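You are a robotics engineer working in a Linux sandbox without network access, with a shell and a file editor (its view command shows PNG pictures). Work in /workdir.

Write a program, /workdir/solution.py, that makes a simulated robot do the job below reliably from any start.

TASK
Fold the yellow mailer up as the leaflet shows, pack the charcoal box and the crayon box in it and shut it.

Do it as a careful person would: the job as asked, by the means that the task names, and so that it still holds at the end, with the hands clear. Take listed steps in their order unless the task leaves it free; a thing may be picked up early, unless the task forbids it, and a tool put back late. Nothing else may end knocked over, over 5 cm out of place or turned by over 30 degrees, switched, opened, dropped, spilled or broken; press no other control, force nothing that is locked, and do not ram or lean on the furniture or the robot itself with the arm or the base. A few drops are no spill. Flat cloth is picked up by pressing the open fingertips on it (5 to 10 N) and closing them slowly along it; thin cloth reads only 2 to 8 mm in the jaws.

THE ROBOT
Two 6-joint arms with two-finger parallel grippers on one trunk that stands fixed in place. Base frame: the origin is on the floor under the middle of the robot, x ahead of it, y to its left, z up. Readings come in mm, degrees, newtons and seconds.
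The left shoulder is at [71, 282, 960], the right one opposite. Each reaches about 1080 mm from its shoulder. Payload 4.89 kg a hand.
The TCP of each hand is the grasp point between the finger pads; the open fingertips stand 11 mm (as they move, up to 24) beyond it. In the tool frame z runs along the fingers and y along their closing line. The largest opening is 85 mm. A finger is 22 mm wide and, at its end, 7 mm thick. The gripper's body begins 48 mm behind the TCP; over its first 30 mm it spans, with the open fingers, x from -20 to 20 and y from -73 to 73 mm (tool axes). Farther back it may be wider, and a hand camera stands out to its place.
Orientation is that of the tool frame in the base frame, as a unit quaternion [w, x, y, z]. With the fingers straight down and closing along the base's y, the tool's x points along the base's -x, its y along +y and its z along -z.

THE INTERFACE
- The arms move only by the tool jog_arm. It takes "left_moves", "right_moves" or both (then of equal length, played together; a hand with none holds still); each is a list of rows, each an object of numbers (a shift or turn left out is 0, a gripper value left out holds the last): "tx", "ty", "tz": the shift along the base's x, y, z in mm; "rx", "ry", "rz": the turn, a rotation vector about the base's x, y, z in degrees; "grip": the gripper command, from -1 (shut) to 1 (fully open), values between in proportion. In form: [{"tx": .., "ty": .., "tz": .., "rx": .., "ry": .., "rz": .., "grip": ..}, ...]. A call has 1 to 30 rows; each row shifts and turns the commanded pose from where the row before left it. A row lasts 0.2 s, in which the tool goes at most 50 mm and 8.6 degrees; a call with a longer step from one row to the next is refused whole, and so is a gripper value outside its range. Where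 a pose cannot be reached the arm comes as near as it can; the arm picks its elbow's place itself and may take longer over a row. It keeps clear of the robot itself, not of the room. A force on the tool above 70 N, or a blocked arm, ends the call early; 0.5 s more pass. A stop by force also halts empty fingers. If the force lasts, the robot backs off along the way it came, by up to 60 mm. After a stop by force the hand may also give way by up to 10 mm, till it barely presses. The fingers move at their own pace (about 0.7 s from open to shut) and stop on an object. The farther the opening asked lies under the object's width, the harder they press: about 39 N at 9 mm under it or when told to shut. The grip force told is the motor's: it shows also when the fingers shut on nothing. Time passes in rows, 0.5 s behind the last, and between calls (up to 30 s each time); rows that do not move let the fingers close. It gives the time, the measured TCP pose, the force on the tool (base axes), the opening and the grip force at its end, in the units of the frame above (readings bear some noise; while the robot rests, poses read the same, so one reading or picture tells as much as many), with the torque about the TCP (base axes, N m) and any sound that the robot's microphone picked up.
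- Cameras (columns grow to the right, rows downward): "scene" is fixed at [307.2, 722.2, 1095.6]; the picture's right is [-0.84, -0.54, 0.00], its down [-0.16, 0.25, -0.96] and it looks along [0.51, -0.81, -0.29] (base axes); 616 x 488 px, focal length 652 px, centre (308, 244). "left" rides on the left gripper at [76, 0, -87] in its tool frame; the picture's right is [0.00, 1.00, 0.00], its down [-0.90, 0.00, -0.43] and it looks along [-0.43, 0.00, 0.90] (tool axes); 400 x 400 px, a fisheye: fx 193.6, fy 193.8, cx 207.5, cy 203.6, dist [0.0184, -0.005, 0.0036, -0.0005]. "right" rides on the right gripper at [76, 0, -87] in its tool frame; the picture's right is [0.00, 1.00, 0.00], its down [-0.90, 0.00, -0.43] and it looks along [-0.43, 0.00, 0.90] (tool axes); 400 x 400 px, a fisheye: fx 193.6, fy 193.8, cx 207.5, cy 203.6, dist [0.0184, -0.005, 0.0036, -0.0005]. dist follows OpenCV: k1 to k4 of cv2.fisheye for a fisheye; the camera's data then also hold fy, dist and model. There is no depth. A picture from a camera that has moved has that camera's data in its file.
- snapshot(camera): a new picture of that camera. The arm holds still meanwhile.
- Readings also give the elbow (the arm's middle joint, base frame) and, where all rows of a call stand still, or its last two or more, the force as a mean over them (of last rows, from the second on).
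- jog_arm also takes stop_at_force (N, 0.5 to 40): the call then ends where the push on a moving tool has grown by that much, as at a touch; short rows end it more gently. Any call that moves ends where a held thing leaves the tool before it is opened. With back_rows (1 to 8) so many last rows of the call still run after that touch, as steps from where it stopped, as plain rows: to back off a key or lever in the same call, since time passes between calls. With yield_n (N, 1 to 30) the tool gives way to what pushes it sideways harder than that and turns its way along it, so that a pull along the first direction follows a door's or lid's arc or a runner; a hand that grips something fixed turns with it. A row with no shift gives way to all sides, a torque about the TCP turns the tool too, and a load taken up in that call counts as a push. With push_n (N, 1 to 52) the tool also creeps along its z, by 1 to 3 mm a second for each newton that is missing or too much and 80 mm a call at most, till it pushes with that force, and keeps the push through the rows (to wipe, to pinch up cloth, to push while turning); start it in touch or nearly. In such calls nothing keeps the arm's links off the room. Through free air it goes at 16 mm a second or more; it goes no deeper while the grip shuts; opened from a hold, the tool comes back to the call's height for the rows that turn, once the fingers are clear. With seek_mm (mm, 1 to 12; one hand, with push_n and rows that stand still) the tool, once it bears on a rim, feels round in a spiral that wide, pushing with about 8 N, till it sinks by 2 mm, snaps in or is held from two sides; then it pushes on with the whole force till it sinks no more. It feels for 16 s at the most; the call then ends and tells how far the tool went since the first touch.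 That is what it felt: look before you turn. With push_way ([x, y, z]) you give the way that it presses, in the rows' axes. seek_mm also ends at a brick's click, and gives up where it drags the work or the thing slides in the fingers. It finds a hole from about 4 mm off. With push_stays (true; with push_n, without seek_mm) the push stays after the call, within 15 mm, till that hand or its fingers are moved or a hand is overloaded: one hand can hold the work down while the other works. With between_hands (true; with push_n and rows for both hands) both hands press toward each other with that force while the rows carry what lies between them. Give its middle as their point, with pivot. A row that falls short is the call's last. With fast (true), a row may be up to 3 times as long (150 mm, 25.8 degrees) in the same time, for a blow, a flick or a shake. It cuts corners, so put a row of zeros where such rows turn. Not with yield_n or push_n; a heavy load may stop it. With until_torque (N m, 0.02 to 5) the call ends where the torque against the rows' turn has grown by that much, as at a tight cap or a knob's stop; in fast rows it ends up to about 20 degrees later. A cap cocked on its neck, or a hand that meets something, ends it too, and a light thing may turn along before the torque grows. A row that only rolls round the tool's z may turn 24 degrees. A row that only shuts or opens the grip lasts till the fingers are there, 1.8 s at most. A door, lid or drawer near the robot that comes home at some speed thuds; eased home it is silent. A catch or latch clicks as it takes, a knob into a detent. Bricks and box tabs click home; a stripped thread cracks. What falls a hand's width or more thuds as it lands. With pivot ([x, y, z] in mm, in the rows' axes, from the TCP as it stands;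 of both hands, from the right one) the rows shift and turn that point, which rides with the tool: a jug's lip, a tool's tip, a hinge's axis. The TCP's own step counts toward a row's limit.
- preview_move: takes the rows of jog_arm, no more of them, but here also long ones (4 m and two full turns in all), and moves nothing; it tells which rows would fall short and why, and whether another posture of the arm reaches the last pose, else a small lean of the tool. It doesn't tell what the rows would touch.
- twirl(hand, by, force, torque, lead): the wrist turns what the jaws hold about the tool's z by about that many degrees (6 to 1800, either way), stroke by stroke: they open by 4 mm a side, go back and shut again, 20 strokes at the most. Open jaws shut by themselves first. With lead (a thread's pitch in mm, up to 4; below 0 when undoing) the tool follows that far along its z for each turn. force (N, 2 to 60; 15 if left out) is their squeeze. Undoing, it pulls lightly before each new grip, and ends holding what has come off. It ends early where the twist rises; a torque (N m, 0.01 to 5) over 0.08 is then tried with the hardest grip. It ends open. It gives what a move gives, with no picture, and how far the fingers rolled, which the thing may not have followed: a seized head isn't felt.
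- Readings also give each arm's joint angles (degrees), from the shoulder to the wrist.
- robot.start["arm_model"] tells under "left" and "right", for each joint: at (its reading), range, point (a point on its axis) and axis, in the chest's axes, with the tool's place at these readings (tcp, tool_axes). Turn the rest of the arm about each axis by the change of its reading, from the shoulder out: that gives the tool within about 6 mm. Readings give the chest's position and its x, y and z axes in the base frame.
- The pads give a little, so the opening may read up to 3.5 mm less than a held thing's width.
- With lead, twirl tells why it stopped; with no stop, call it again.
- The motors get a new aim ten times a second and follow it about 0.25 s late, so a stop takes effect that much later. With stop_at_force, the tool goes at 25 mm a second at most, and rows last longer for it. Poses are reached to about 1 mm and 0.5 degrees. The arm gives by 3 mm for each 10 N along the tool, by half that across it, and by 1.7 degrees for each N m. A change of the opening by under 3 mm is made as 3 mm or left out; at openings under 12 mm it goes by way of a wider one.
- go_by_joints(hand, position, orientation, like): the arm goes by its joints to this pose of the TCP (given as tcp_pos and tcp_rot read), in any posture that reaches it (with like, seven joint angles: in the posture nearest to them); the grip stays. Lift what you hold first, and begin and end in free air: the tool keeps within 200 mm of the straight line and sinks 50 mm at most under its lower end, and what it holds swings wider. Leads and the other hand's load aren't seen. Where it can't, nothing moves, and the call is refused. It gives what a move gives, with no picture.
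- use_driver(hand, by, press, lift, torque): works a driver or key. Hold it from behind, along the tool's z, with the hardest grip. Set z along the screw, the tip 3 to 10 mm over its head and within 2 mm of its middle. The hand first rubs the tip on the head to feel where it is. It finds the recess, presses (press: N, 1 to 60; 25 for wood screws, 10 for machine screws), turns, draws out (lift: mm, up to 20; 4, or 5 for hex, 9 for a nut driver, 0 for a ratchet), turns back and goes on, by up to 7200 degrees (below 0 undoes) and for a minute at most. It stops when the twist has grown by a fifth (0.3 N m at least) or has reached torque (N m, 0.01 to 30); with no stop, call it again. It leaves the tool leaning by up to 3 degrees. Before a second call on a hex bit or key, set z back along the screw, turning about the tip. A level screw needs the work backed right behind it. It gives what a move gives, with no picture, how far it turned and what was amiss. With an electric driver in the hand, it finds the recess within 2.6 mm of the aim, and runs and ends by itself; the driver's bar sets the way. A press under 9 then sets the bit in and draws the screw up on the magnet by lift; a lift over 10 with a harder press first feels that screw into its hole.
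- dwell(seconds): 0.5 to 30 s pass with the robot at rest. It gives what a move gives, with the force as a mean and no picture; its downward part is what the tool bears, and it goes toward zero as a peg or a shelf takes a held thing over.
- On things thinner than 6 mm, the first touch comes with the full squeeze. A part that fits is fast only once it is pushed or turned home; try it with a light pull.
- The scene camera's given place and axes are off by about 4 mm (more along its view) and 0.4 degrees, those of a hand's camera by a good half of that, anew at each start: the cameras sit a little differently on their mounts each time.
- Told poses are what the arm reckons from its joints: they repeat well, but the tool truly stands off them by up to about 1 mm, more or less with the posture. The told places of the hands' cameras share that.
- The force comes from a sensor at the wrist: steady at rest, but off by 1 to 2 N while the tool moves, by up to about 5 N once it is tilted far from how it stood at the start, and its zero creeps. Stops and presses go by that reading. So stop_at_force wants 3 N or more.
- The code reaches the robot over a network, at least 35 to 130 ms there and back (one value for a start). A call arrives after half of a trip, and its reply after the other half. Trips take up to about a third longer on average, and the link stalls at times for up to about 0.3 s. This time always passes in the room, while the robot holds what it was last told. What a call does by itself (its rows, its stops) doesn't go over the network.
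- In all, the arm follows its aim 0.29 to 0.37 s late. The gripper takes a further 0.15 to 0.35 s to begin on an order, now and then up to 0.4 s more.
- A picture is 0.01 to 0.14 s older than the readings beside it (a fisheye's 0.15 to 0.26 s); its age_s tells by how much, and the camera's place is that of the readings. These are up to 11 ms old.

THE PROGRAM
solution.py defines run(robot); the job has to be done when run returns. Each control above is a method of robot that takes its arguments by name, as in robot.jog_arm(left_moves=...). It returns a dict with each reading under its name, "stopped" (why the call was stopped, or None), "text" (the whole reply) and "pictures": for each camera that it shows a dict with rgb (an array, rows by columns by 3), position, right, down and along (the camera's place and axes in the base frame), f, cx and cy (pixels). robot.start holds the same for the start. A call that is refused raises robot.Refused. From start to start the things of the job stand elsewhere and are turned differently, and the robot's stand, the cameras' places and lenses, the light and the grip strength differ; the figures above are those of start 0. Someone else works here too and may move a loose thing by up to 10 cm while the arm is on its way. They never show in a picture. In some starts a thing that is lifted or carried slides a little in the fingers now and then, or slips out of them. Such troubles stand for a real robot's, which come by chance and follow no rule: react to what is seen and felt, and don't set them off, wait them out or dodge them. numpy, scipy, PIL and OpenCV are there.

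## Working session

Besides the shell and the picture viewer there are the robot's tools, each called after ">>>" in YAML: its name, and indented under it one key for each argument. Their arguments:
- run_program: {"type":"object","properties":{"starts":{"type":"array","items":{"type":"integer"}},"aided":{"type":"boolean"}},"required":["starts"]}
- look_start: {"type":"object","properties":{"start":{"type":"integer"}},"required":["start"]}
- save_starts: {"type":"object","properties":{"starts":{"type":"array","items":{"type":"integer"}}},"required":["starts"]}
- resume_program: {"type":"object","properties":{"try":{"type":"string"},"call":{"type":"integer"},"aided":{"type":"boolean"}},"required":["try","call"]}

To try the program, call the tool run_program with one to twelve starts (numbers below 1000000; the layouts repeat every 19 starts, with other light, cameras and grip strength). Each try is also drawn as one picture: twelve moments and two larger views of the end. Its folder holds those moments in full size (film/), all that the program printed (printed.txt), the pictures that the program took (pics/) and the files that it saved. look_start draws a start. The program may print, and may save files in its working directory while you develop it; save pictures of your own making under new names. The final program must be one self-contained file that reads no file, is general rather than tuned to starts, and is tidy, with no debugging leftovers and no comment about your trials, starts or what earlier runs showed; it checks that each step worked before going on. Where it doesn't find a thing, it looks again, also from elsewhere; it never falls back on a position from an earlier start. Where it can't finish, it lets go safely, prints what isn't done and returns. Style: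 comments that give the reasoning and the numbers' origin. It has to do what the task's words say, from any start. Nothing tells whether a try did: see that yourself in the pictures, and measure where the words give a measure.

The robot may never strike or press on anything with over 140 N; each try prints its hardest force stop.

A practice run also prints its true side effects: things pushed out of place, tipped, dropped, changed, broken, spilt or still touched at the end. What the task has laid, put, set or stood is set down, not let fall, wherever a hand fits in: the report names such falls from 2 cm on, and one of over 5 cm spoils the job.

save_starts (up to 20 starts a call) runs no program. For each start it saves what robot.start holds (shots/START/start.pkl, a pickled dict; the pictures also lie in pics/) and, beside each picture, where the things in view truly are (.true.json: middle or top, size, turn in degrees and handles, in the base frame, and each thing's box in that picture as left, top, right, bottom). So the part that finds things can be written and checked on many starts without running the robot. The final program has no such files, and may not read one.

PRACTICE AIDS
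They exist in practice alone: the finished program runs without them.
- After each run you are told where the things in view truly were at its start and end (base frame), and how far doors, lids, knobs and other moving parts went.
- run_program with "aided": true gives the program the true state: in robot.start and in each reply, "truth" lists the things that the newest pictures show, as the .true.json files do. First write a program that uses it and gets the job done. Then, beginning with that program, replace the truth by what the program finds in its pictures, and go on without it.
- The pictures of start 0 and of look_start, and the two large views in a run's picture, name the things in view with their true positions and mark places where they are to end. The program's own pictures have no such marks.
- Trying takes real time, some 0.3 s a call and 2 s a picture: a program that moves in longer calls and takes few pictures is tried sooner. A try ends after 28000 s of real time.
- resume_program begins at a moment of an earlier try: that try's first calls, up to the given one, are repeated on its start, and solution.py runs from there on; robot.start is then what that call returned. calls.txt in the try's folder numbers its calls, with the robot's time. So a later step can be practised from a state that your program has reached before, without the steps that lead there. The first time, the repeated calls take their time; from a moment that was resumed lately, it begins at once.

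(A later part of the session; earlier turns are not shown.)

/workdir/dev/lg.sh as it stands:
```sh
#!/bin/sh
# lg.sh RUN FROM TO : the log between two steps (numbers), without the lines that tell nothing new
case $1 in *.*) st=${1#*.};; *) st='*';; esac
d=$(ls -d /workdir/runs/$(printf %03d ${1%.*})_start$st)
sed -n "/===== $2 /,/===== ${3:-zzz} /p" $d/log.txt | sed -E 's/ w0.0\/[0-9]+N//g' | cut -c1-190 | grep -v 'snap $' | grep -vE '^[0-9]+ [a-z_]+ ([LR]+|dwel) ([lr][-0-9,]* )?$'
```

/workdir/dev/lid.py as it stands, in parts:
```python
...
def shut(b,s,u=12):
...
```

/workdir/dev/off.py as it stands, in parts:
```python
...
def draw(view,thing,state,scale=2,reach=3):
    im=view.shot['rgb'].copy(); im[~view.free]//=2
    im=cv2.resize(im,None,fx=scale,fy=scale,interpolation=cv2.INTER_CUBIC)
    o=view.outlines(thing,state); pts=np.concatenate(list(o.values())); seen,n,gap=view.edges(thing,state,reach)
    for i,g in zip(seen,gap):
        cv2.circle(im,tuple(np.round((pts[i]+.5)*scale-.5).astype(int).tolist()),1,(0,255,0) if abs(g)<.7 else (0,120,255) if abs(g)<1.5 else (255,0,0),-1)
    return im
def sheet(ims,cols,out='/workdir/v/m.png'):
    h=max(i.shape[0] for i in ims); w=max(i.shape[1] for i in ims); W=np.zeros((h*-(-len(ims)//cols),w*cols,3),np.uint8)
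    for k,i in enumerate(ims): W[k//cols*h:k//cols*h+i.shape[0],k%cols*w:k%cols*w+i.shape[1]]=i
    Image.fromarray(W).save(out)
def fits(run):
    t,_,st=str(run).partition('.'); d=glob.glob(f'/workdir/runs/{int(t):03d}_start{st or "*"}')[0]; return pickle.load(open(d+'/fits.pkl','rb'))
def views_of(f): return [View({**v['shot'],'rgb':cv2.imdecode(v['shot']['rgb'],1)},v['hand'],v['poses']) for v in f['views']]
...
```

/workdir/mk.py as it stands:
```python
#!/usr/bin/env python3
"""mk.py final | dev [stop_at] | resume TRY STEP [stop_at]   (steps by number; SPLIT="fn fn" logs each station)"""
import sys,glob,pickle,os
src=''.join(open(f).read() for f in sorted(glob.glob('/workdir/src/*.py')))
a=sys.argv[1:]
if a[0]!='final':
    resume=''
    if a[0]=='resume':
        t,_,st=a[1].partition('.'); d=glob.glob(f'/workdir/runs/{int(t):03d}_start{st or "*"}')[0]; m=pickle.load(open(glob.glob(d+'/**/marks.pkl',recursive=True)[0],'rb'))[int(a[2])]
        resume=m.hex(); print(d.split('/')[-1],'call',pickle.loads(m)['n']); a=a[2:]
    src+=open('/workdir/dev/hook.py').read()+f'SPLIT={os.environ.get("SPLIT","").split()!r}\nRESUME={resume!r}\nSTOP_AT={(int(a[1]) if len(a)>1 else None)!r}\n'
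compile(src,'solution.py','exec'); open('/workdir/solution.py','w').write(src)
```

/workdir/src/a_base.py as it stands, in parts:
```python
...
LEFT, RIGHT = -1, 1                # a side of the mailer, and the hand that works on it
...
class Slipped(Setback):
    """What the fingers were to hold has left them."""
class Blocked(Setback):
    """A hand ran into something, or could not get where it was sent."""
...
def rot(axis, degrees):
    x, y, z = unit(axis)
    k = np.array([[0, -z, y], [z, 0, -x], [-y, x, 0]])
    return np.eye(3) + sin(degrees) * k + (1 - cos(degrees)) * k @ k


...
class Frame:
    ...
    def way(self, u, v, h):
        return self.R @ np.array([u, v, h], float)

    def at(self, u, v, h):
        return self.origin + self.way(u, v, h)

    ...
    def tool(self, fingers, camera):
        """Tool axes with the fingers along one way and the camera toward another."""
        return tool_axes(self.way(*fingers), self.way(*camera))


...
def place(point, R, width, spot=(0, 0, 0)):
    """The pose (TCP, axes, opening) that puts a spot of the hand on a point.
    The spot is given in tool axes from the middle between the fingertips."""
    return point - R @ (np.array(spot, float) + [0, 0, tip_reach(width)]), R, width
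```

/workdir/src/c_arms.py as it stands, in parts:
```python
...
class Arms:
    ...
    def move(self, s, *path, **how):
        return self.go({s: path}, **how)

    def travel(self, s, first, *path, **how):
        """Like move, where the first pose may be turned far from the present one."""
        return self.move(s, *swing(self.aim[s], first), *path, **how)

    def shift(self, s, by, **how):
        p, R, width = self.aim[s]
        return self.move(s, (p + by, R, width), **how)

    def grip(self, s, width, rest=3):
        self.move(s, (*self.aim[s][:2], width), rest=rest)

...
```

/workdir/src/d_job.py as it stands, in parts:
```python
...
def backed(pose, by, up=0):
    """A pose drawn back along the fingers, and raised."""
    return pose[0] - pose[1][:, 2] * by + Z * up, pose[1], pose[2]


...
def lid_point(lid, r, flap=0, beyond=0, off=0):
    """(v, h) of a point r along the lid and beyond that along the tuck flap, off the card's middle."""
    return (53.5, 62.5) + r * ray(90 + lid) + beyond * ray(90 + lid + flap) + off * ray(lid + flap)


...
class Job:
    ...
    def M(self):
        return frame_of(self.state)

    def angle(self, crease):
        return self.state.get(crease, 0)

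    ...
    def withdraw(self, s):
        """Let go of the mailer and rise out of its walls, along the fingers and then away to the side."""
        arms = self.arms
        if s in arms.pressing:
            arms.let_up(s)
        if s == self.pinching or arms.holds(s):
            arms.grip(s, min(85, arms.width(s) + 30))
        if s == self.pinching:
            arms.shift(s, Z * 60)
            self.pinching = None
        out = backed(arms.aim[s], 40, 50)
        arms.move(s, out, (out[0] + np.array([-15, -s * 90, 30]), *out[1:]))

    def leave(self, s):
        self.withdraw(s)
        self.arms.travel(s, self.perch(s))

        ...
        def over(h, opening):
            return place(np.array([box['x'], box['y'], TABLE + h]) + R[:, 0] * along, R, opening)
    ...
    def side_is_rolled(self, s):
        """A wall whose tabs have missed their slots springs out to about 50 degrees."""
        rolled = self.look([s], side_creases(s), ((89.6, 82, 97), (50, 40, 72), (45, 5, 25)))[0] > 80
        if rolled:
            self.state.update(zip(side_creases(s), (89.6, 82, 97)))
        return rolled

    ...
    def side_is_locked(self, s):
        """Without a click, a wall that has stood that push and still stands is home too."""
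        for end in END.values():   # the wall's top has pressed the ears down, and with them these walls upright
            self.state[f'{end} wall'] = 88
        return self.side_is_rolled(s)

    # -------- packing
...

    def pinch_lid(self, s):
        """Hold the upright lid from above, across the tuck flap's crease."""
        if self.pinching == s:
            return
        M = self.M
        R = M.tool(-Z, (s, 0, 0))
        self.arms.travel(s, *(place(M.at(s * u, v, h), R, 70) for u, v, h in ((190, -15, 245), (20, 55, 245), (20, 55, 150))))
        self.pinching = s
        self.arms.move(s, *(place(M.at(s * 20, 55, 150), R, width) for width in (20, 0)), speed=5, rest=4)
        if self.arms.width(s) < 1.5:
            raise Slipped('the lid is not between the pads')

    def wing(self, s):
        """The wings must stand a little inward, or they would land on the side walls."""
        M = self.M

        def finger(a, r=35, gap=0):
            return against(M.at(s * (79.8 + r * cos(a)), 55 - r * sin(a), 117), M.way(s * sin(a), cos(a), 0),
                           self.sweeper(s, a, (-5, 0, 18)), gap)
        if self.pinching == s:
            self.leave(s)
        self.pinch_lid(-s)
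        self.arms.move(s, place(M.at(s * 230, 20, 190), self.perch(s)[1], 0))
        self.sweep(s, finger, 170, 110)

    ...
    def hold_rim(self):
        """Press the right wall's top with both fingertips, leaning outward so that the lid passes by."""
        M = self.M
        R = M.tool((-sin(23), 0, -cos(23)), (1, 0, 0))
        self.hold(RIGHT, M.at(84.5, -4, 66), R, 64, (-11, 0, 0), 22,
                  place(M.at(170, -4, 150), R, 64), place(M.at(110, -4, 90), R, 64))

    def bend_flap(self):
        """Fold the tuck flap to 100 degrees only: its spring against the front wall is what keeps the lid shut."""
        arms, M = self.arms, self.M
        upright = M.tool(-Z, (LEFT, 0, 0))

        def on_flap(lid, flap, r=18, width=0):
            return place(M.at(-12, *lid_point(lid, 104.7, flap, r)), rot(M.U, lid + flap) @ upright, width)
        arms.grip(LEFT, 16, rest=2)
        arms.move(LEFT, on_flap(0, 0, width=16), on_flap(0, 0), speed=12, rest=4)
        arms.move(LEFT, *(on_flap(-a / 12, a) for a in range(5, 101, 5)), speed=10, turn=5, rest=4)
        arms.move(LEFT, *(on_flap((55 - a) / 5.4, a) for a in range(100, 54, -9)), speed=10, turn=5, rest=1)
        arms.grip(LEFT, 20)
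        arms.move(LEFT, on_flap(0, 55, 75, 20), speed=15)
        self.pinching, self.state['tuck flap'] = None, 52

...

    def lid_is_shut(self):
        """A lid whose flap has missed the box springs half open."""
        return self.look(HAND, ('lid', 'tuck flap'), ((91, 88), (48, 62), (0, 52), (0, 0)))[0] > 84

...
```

```bash
cd /workdir && dev/lg.sh 37 14 | head -90
```

```text
===== 14 pack the charcoal box 283
284 pick L @=653,5,-89 B=89 F=89 Li=98 Lo=90 Lt=81 Ltab=83,1.1 Lw=0 Ri=98 Ro=90 Rt=81 Rtab=83,1.1 Rw=4 ch=688,482,748,0 cr=658,5,751,1 lid=0 tuck=0
   FIT charco 1.00 688.8,482.6,0.3 err 0.8,0.6,0.3
289 pick L w39.2/14N ch=688,482,749,0
290 pick L w39.2/14N ch=688,482,759,0
291 pack L w39.2/13N ch=640,5,821,-89
292 pack L w39.2/14N ch=640,5,771,-89
293 set_down L w39.2/13N ch=640,5,769,-89 STOP stopped in row 3 (left hand): the force on the tool changed by as much as was asked; the c
294 set_down L @=654,5,-89 ch=640,5,768,-89 cr=659,5,751,1
297 view_from snap Rbe=90 Rfe=90
301 view_from snap Lbe=90 Lfe=90
   FIT mailer 0.81 654.4,4.7,271.1 err 0.4,-0.3,0.1 Lfe=84(-6) Rfe=84(-5)
===== 15 fold in the left wing 306
307 pinch_lid R r0,0,16 ch=640,5,769,-89 cr=659,5,752,1 lid=-1
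308 pinch_lid R w3.3/32N @=655,4,-89 B=90 ch=641,5,769,-89 cr=660,5,752,1 lid=0 tuck=-1
309 wing L ch=642,5,769,-89
311 sweep L l-1,-4,-2 Lw=168 ch=642,4,769,-89 cr=661,4,752,1
312 sweep dwel l-1,-4,-2 cr=660,5,752,1
313 sweep L Lw=97 ch=642,5,769,-89
316 view_from L @=655,5,-89
   FIT mailer 0.77 655.8,3.9,271.5 err 0.8,-1.1,0.5 Lfe=82(-7) Lw=115(+17) Rfe=84(-5)
===== 16 fold in the right wing 317
318 withdraw R ch=642,5,768,-89 cr=660,5,751,1
323 pinch_lid L w2.9/32N @=656,5,-89 ch=642,5,769,-89 cr=661,6,752,1 tuck=1
326 sweep R Rw=168 ch=643,5,769,-89
327 sweep dwel cr=661,5,752,1
328 sweep R F=90 Rw=98
330 view_from snap ch=642,5,769,-89
   FIT mailer 0.84 656.5,5.8,270.7 err 0.5,0.8,-0.3 Lfe=83(-7) Lw=107(+10) Rfe=83(-6) Rw=96(-2)
===== 17 shut the lid 332
333 hold R ch=643,5,769,-89 tuck=0
334 hold R w65.6/8N r0,-2,23 ch=642,5,769,-89
336 bend_flap L w3.3/32N r0,-2,23 ch=643,5,769,-89
337 bend_flap L w2.9/32N @=658,6,-89 B=88 ch=644,6,769,-89 cr=663,6,752,1 lid=-3 tuck=94 STOP stopped in row 22 (left hand): the arm was blocked (forearm on something outside); the com
--- SETBACK stopped in row 22 (left hand): the arm was blocked (forearm on something outside); the commanded pose is now the measured one
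338 withdraw L ch=645,6,768,-89 cr=663,6,751,1 lid=-1 tuck=76
339 withdraw L @=670,12,-93 B=89 Rw=97 ch=657,14,769,-93 cr=675,13,752,-3 lid=-2 tuck=34
340 withdraw L l0,3,-2 ch=657,14,768,-93 cr=676,13,751,-3 lid=-1 tuck=37
   FIT mailer 0.74 670.8,12.2,266.8 err 0.8,0.2,-0.2 lid=-7(-6) tuck=38(+1) Lfe=84(-5) Rfe=84(-5)
--- AGAIN shut the lid
352 hold R w65.1/7N r0,-2,22 ch=657,14,769,-93 cr=676,13,752,-3
355 shut_lid L l-1,1,3 r0,-2,22 B=91 ch=657,14,768,-93 cr=676,13,751,-3 lid=46
356 shut_lid L w76.8/35N l0,7,6 r0,-2,22 lid=37 tuck=49
357 shut_lid L w73.3/35N l2,9,6 r0,-2,22 ch=657,14,768,-92 cr=675,13,751,-3 lid=35 tuck=63
358 shut_lid L w69.5/32N l0,8,5 r0,-2,22 lid=34 tuck=73
359 shut_lid L w65.6/34N l3,9,4 r0,-3,22 @=669,12,-93 ch=656,14,768,-92 cr=675,13,751,-2 lid=32 tuck=83
360 shut_lid L w63.6/34N l2,9,4 r0,-3,22 lid=30 tuck=88
361 shut_lid L w60.7/32N l2,9,2 r0,-3,22 @=669,13,-92 cr=674,13,751,-2 tuck=94
362 shut_lid L w60.1/30N l1,6,7 r0,-3,22 ch=655,14,768,-92 cr=674,14,751,-2 lid=47 tuck=95
363 shut_lid L w73.3/37N l-4,-5,24 r1,-2,21 B=86 tuck=62
364 shut_lid L w33.7/14N l-2,-7,8 r5,8,13 @=704,6,-97 B=89 F=89 Ri=96 Rt=84 Rtab=83,0.7 ch=692,10,768,-96 cr=710,8,751,-7 lid=92 tuck=-30 STOP stopped in row 11 (right hand): the held thing 
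365 shut_lid L w38.1/29N l-3,-10,32 r1,3,4 @=713,6,-96 Ri=95 Rtab=83,0.8 ch=701,10,768,-95 cr=719,8,751,-6 tuck=-27
366 shut_lid L w29.7/6N l0,-3,2 r1,2,3 @=713,7,-97 ch=702,10,768,-96 cr=720,8,751,-6 tuck=-35
367 shut_lid L @=712,26,-100 B=91 ch=702,30,768,-101 cr=718,26,751,-11 lid=56 tuck=-4 STOP stopped in row 3 (left hand): the held thing left the tool; the commanded pose is now the 
368 shut_lid R w66.4/14N r3,-2,24 
370 withdraw R  STOP stopped in row 4 (right hand): the held thing left the tool; the commanded pose is now the
   FIT mailer 0.03 673.3,9.3,267.6 err -38.7,-16.7,7.6 lid=91(+35) tuck=88(+92) Lfe=84(-5) Lw=102(+5) Rfe=84(-5) Ro=84(-6)
   FIT mailer 0.82 712.7,25.6,259.7 err 0.7,-0.4,-0.3 lid=55(-1) tuck=-5(-0) Lw=102(+5) Rfe=84(-5) Rw=102(+5)
--- AGAIN shut the lid
--- SETBACK the lid is not between the pads
   FIT mailer 0.83 712.6,25.5,259.7 err 0.6,-0.5,-0.3 lid=55(-1) tuck=-5(-0) Lo=96(+6) Lw=102(+5) Rw=103(+6)
--- AGAIN shut the lid
--- SETBACK the lid is not between the pads
   FIT mailer 0.82 712.6,25.4,259.7 err 0.6,-0.6,-0.3 lid=55(-1) tuck=-4(+0) Lo=96(+6) Lw=103(+6) Rfe=84(-5) Rt=79(-5) Rw=104(+7)
```

View /workdir/runs/037_start14/film.png

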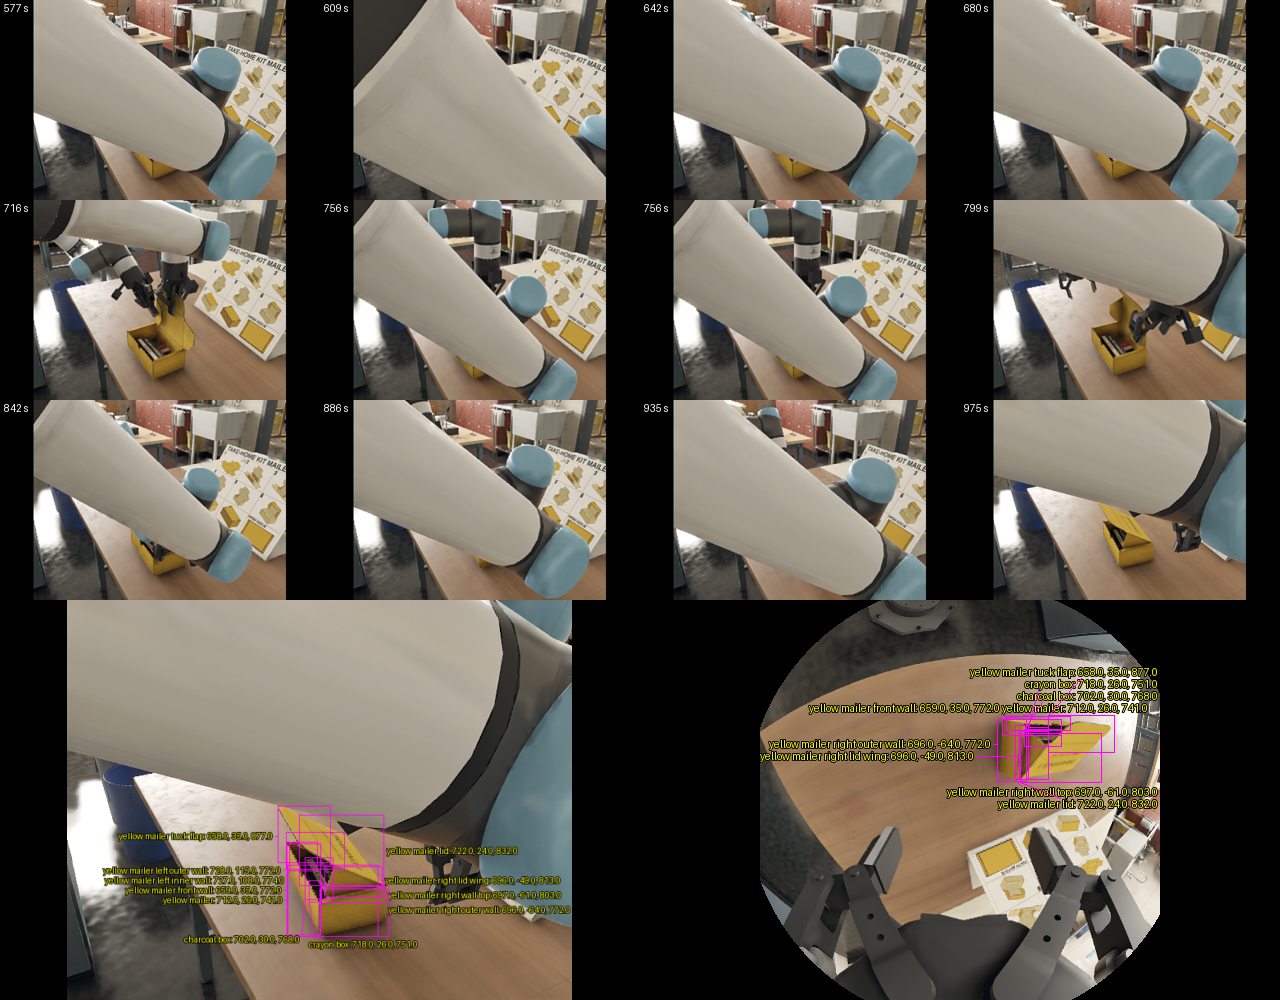

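```bash
cd /workdir && python3 - <<'E'
p='src/d_job.py'; s=open(p).read()
s=s.replace("""        if s == self.pinching:
            arms.shift(s, Z * 60)
            self.pinching = None
""","""        if s == self.pinching:
            arms.move(s, backed(arms.aim[s], 60))
            self.pinching = None
""")
a=s.index('    def pinch_lid(self, s):'); b=s.index('    def wing(self, s):')
s=s[:a]+'''    def pinch_lid(self, s):
        """Hold the upright lid from above, across the tuck flap's crease (167 mm up). The palm
        stays just clear of the flap's edge (222 mm)."""
        if self.pinching == s:
            return

        def hand(u, v, h, width):
            return place(self.M.at(s * u, v, h), self.M.tool(-Z, (s, 0, 0)), width)
        self.arms.travel(s, hand(190, -15, 245, 70), hand(20, 55, 245, 70), hand(20, 55, 168, 70))
        self.pinching = s
        self.arms.move(s, hand(20, 55, 162, 35), hand(20, 55, 154, 15), hand(20, 55, 154, 0), speed=5, rest=4)
        if self.arms.width(s) < 1.5:
            raise Slipped('the lid is not between the pads')

'''+s[b:]
a=s.index('    def bend_flap(self):'); b=s.index('    def lid_is_shut(self):')
s=s[:a]+'''    def at_lid(self, point, pitch, width, spot=(0, 0, 0)):
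        """The left hand at a point (v, h), its fingers pitched from straight down toward the back."""
        return place(self.M.at(-12, *point), rot(self.M.U, pitch) @ self.M.tool(-Z, (LEFT, 0, 0)), width, spot)

    def bend_flap(self):
        """Fold the tuck flap to 104 degrees only: its spring against the front wall is what keeps the lid shut.
        The lid is leaned back meanwhile, since a hand pitched beyond 80 degrees brings its wrist onto the table."""
        arms, lid, flap = self.arms, 0, 0

        def on_flap(lid, flap, r=18, width=0):
            return self.at_lid(lid_point(lid, 104.7, flap, r), lid + flap, width)
        if not self.pinching:      # after a miss the lid hangs half open; the lower pad lifts it by the flap's edge
            flap = self.angle('tuck flap')
            lid = min(self.angle('lid'), 60 - flap)
            lift = [self.at_lid(lid_point(a, 104.7, flap, 55.3), lid + flap, 60, (0, -off, -22))
                    for a, off in zip(np.linspace(self.angle('lid'), lid, 6), (10, 26, 28, 28, 28, 28))]
            arms.travel(LEFT, backed(lift[0], 80, 70), backed(lift[0], 60))
            self.pinching = LEFT
            arms.move(LEFT, *lift, on_flap(lid, flap, 25, 16), speed=8, rest=2)
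        arms.grip(LEFT, 16, rest=2)
        arms.move(LEFT, on_flap(lid, flap, width=16), on_flap(lid, flap), speed=12, rest=4)
        if arms.width(LEFT) < 1.5:
            raise Slipped('the tuck flap is not between the pads')
        arms.move(LEFT, *(on_flap(*angles) for angles in np.linspace((lid, flap), (-30, 104), 20)), speed=10, turn=5, rest=5)
        arms.move(LEFT, *(on_flap(*angles) for angles in np.linspace((-30, 104), (8, 57), 8)), speed=10, turn=5, rest=1)
        arms.grip(LEFT, 24)
        arms.move(LEFT, on_flap(3, 57, 80, 24), speed=15)
        self.pinching = None

    def shut_lid(self):
        """One pad pushes the lid over. The other bends the tuck flap to 118 degrees, so that its edge
        passes inside the front wall; then the lid is pressed home."""
        arms = self.arms

        def on_lid(lid, r, pitch, width, off=1.5):
            return self.at_lid(lid_point(lid, r, off=off), pitch, width, (0, width / 2, 0))

        def astride(lid, flap, r):
            span = lid_point(lid, 74.7, off=1.5) - lid_point(lid, 104.7, flap, r, 1.5)
            return on_lid(lid, 74.7, np.degrees(np.arctan2(span[1], span[0])), np.hypot(*span))
        self.hold_rim()
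        if self.angle('lid') < 70:                     # beyond that, the flap is in the box already
            self.bend_flap()
            arms.move(LEFT, on_lid(0, 190, 0, 85, 10), on_lid(-18, 150, -22, 85), on_lid(-18, 92, -22, 85), speed=25)
            arms.move(LEFT, *(on_lid(lid, r, -22, 85) for lid, r in ((0, 90), (20, 85), (30, 82), (40, 80), (48, 77))), speed=8)
            for flap, r in ((50, 44), (65, 40), (80, 36), (95, 32), (105, 30), (118, 29)):
                arms.move(LEFT, astride(48, flap, r), speed=6, turn=4, rest=2)
                if arms.width(LEFT) > arms.aim[LEFT][2] + 8:
                    raise Blocked("the tuck flap's edge is caught on the pad")
            arms.move(LEFT, *(astride(lid, 118, 29) for lid in (54, 60, 66)), speed=5, rest=2)
            width = arms.aim[LEFT][2]
            arms.move(LEFT, on_lid(66, 74.7, 15, width), on_lid(67, 74.7, 0, width), speed=6, turn=4)
        else:
            arms.travel(LEFT, backed(on_lid(60, 80, -8, 30), 60), on_lid(60, 80, -8, 30))
        arms.move(LEFT, *(on_lid(lid, 80, -8, 30) for lid in (75, 83, 88, 92, 95)), speed=5, rest=5)
        arms.move(LEFT, on_lid(80, 80, -8, 30), speed=5)
        arms.shift(LEFT, self.M.way(-60, 0, 80))
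        self.leave(RIGHT)

'''+s[b:]
s=s.replace("((91, 88), (48, 62), (0, 52), (0, 0))","((91, 88), (50, 60), (55, 0), (0, 52), (0, 0))")
open(p,'w').write(s)
E
./mk.py resume 37 17
```

```text
037_start14 call 332
```

>>> resume_program:
  try: "037_start14"
  call: 332
  aided: true

```text
start 14: the program ran to its end; ended at 846 s after 33 calls; force stops 0; side effects: none; picture: runs/038_start14/film.png
truly, at the start (base frame, mm): yellow mailer middle [696.0, 173.0, 741.0], turned -81.0 degrees; charcoal box middle [873.0, 408.0, 748.0], turned 21.0 degrees; yellow mailer inside top [700.0, 174.0, 743.0], turned -81.0 degrees; crayon box middle [829.0, -46.0, 748.0], turned 84.0 degrees; yellow mailer right front ear middle [632.0, 50.0, 741.0], turned to -0.0 degrees (shut 90.0, open 0.0); yellow mailer right inner wall middle [726.0, -13.0, 741.0], turned to 0.0 degrees (shut 90.0, open 0.0); yellow mailer right wall top middle [720.0, 20.0, 741.0], turned to 0.0 degrees (shut 90.0, open 0.0); yellow mailer right outer wall middle [715.0, 53.0, 741.0], turned to -0.0 degrees (shut 90.0, open 0.0); yellow mailer front wall middle [613.0, 160.0, 741.0], turned to 0.0 degrees (shut 90.0, open 0.0)
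truly, at the end (base frame, mm): yellow mailer right wall top middle [659.0, -83.0, 803.0], turned to 81.3 degrees (shut 90.0, open 0.0); yellow mailer left wall top middle [657.0, 92.0, 803.0], turned to 81.2 degrees (shut 90.0, open 0.0); yellow mailer right outer wall middle [659.0, -87.0, 772.0], turned to 89.6 degrees (shut 90.0, open 0.0); yellow mailer left outer wall middle [657.0, 95.0, 772.0], turned to 89.6 degrees (shut 90.0, open 0.0); yellow mailer right inner wall middle [659.0, -80.0, 774.0], turned to 98.0 degrees (shut 90.0, open 0.0); yellow mailer left inner wall middle [657.0, 88.0, 774.0], turned to 98.1 degrees (shut 90.0, open 0.0); yellow mailer right lid wing middle [660.0, -72.0, 778.0], turned to 97.1 degrees (shut 90.0, open 0.0); yellow mailer lid middle [658.0, 4.0, 800.0], turned to 91.3 degrees (shut 90.0, open 0.0); yellow mailer front wall middle [604.0, 4.0, 772.0], turned to 89.2 degrees (shut 90.0, open 0.0)
truly, parts that move: yellow mailer right front ear turns from 90 (shut) to 0 (open) degrees: -0 at the start, -0 to -0 on the way, -0 at the end; yellow mailer right inner wall turns from 90 (shut) to 0 (open) degrees: 0 at the start, 0 to 98.1 on the way, 98 at the end; yellow mailer right wall top turns from 90 (shut) to 0 (open) degrees: 0 at the start, 0 to 81.3 on the way, 81.3 at the end; yellow mailer right outer wall turns from 90 (shut) to 0 (open) degrees: -0 at the start, -0 to 89.6 on the way, 89.6 at the end; yellow mailer front wall turns from 90 (shut) to 0 (open) degrees: 0 at the start, 0 to 89.5 on the way, 89.2 at the end; yellow mailer right lid wing turns from 90 (shut) to 0 (open) degrees: 3.6 at the start, 3.6 to 167.4 on the way, 97.1 at the end; yellow mailer left lid wing turns from 90 (shut) to 0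 (open) degrees: 0.1 at the start, 0.1 to 166.6 on the way, 96.6 at the end; yellow mailer left wall top turns from 90 (shut) to 0 (open) degrees: 81.2 at the start, 81.2 to 81.2 on the way, 81.2 at the end
The mailer is folded, packed and shut.
calls 365 real 142s step 17 again {}
```

```bash
cd /workdir && dev/lg.sh 38 17 | sed -E 's/ (ch|cr)=[-0-9,t]+//g' | head -70
```

```text
===== 17 shut the lid 332
333 hold R @=656,4,-89 B=90 F=90 Li=98 Lo=90 Lt=81 Ltab=83,1.1 Lw=97 Ri=98 Ro=90 Rt=81 Rtab=83,1.1 Rw=97 lid=0 tuck=0
334 hold R w65.6/8N r0,-2,23 @=656,4,-88
335 bend_flap L r-1,-2,23
336 bend_flap L w3.3/32N r0,-2,23 @=656,4,-89
337 bend_flap L w2.9/32N r0,-1,22 @=658,4,-89 B=84 lid=-19 tuck=99
338 bend_flap L w2.9/31N l2,3,3 r0,-1,22 B=91 lid=6 tuck=59
339 bend_flap L r0,-1,22 lid=1 tuck=56
340 bend_flap L r0,-1,22 lid=0 tuck=53
341 shut_lid L r0,-1,23 lid=2 tuck=73
342 shut_lid L r0,-1,22 lid=47 tuck=53
343 shut_lid L r0,-1,22 lid=46
344 shut_lid L r0,-1,22 lid=48 tuck=65
345 shut_lid L r0,-1,22 lid=49 tuck=77
346 shut_lid L w44.4/2N r0,-1,22 lid=48 tuck=92
347 shut_lid L w38.5/5N r0,-1,22 B=90 tuck=103
348 shut_lid L w31.9/3N r0,-1,22 lid=49 tuck=113 STOP stopped in row 4 (left hand): the held thing left the tool; the commanded pose is now the 
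349 shut_lid L w31.7/2N r0,-1,22 
350 shut_lid L w31.9/2N r0,-1,22 lid=66 tuck=112
351 shut_lid L r0,-1,22 F=89 tuck=104
352 shut_lid L l-1,2,8 r0,0,22 B=91 lid=91 tuck=88
355 withdraw R  STOP stopped in row 4 (right hand): the held thing left the tool; the commanded pose is now the
   FIT mailer 0.87 658.4,4.4,270.6 err 0.4,0.4,-0.4 lid=84(-7) tuck=90(+2) Lw=107(+10)
```

View /workdir/runs/038_start14/film.png

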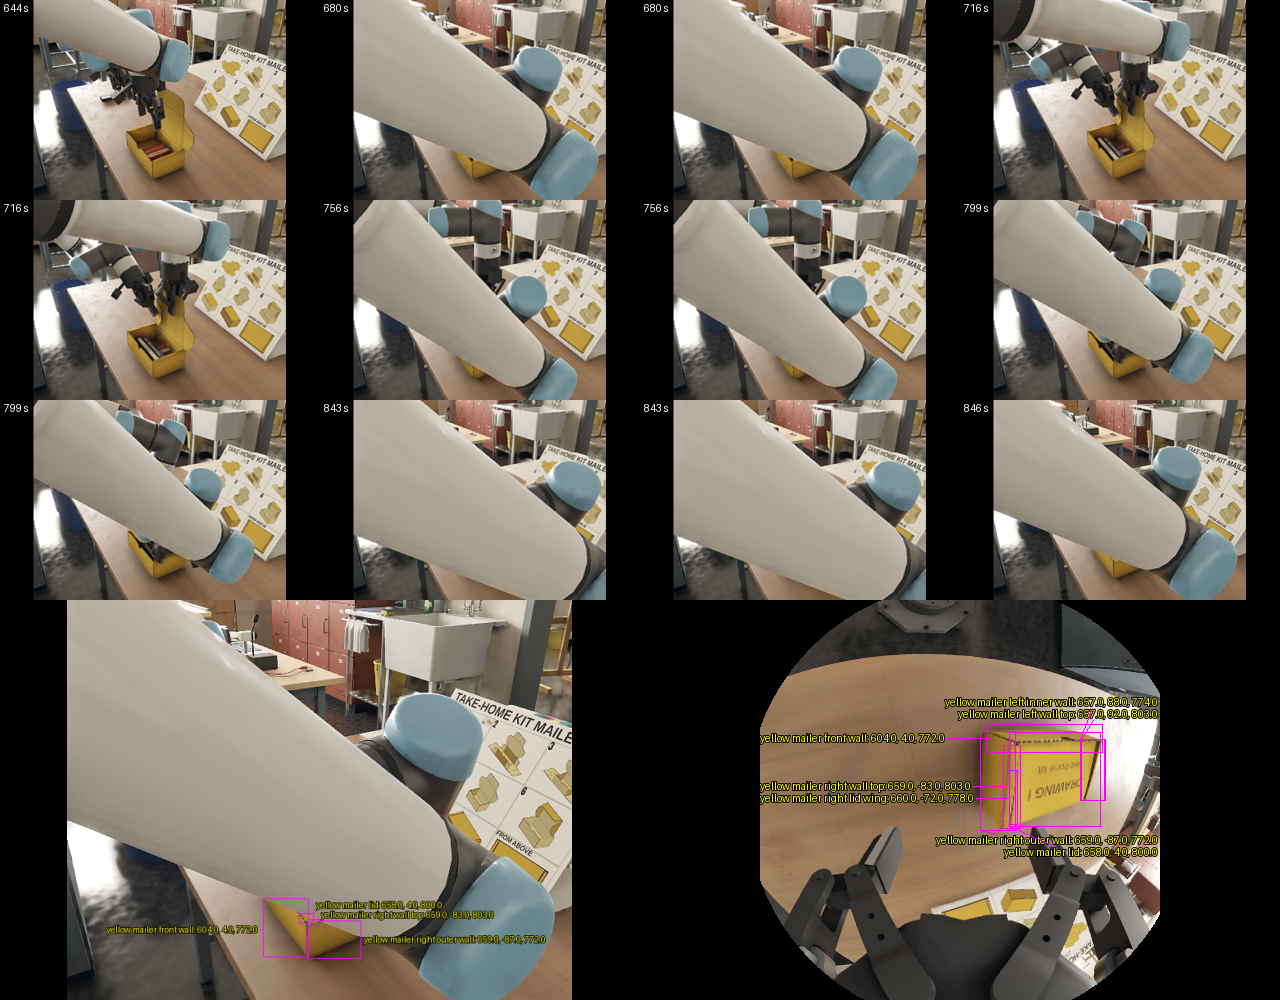

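```bash
cd /workdir && python3 - <<'E'
exec(open('dev/off.py').read())
f=fits(38)[-1]
V=views_of(f)
sheet([draw(v,'mailer',f['after'],2)[150:600,100:700] for v in V],2)
E
```

```text
(no output)
```

View /workdir/v/m.png

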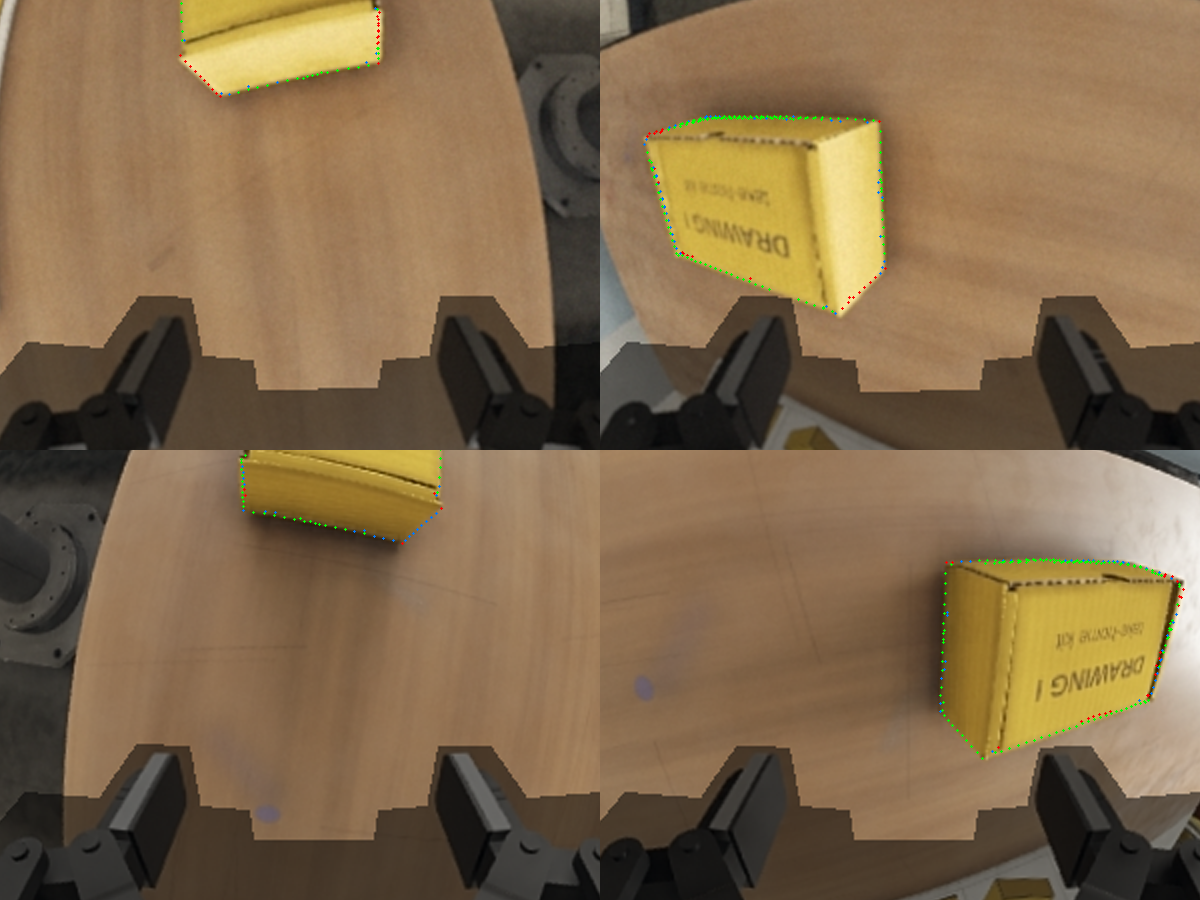

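```bash
cd /workdir && python3 - <<'E'
p='src/d_job.py'; s=open(p).read()
s=s.replace("(0, 52), (0, 0)))[0] > 84","(0, 52), (0, 0)))[0] > 79")
s=s.replace("        return self.side_is_rolled(s)\n","        return self.arms.clicks >= 2 or self.side_is_rolled(s)\n")
open(p,'w').write(s)
E
./mk.py dev; nproc
```

```text
2
```

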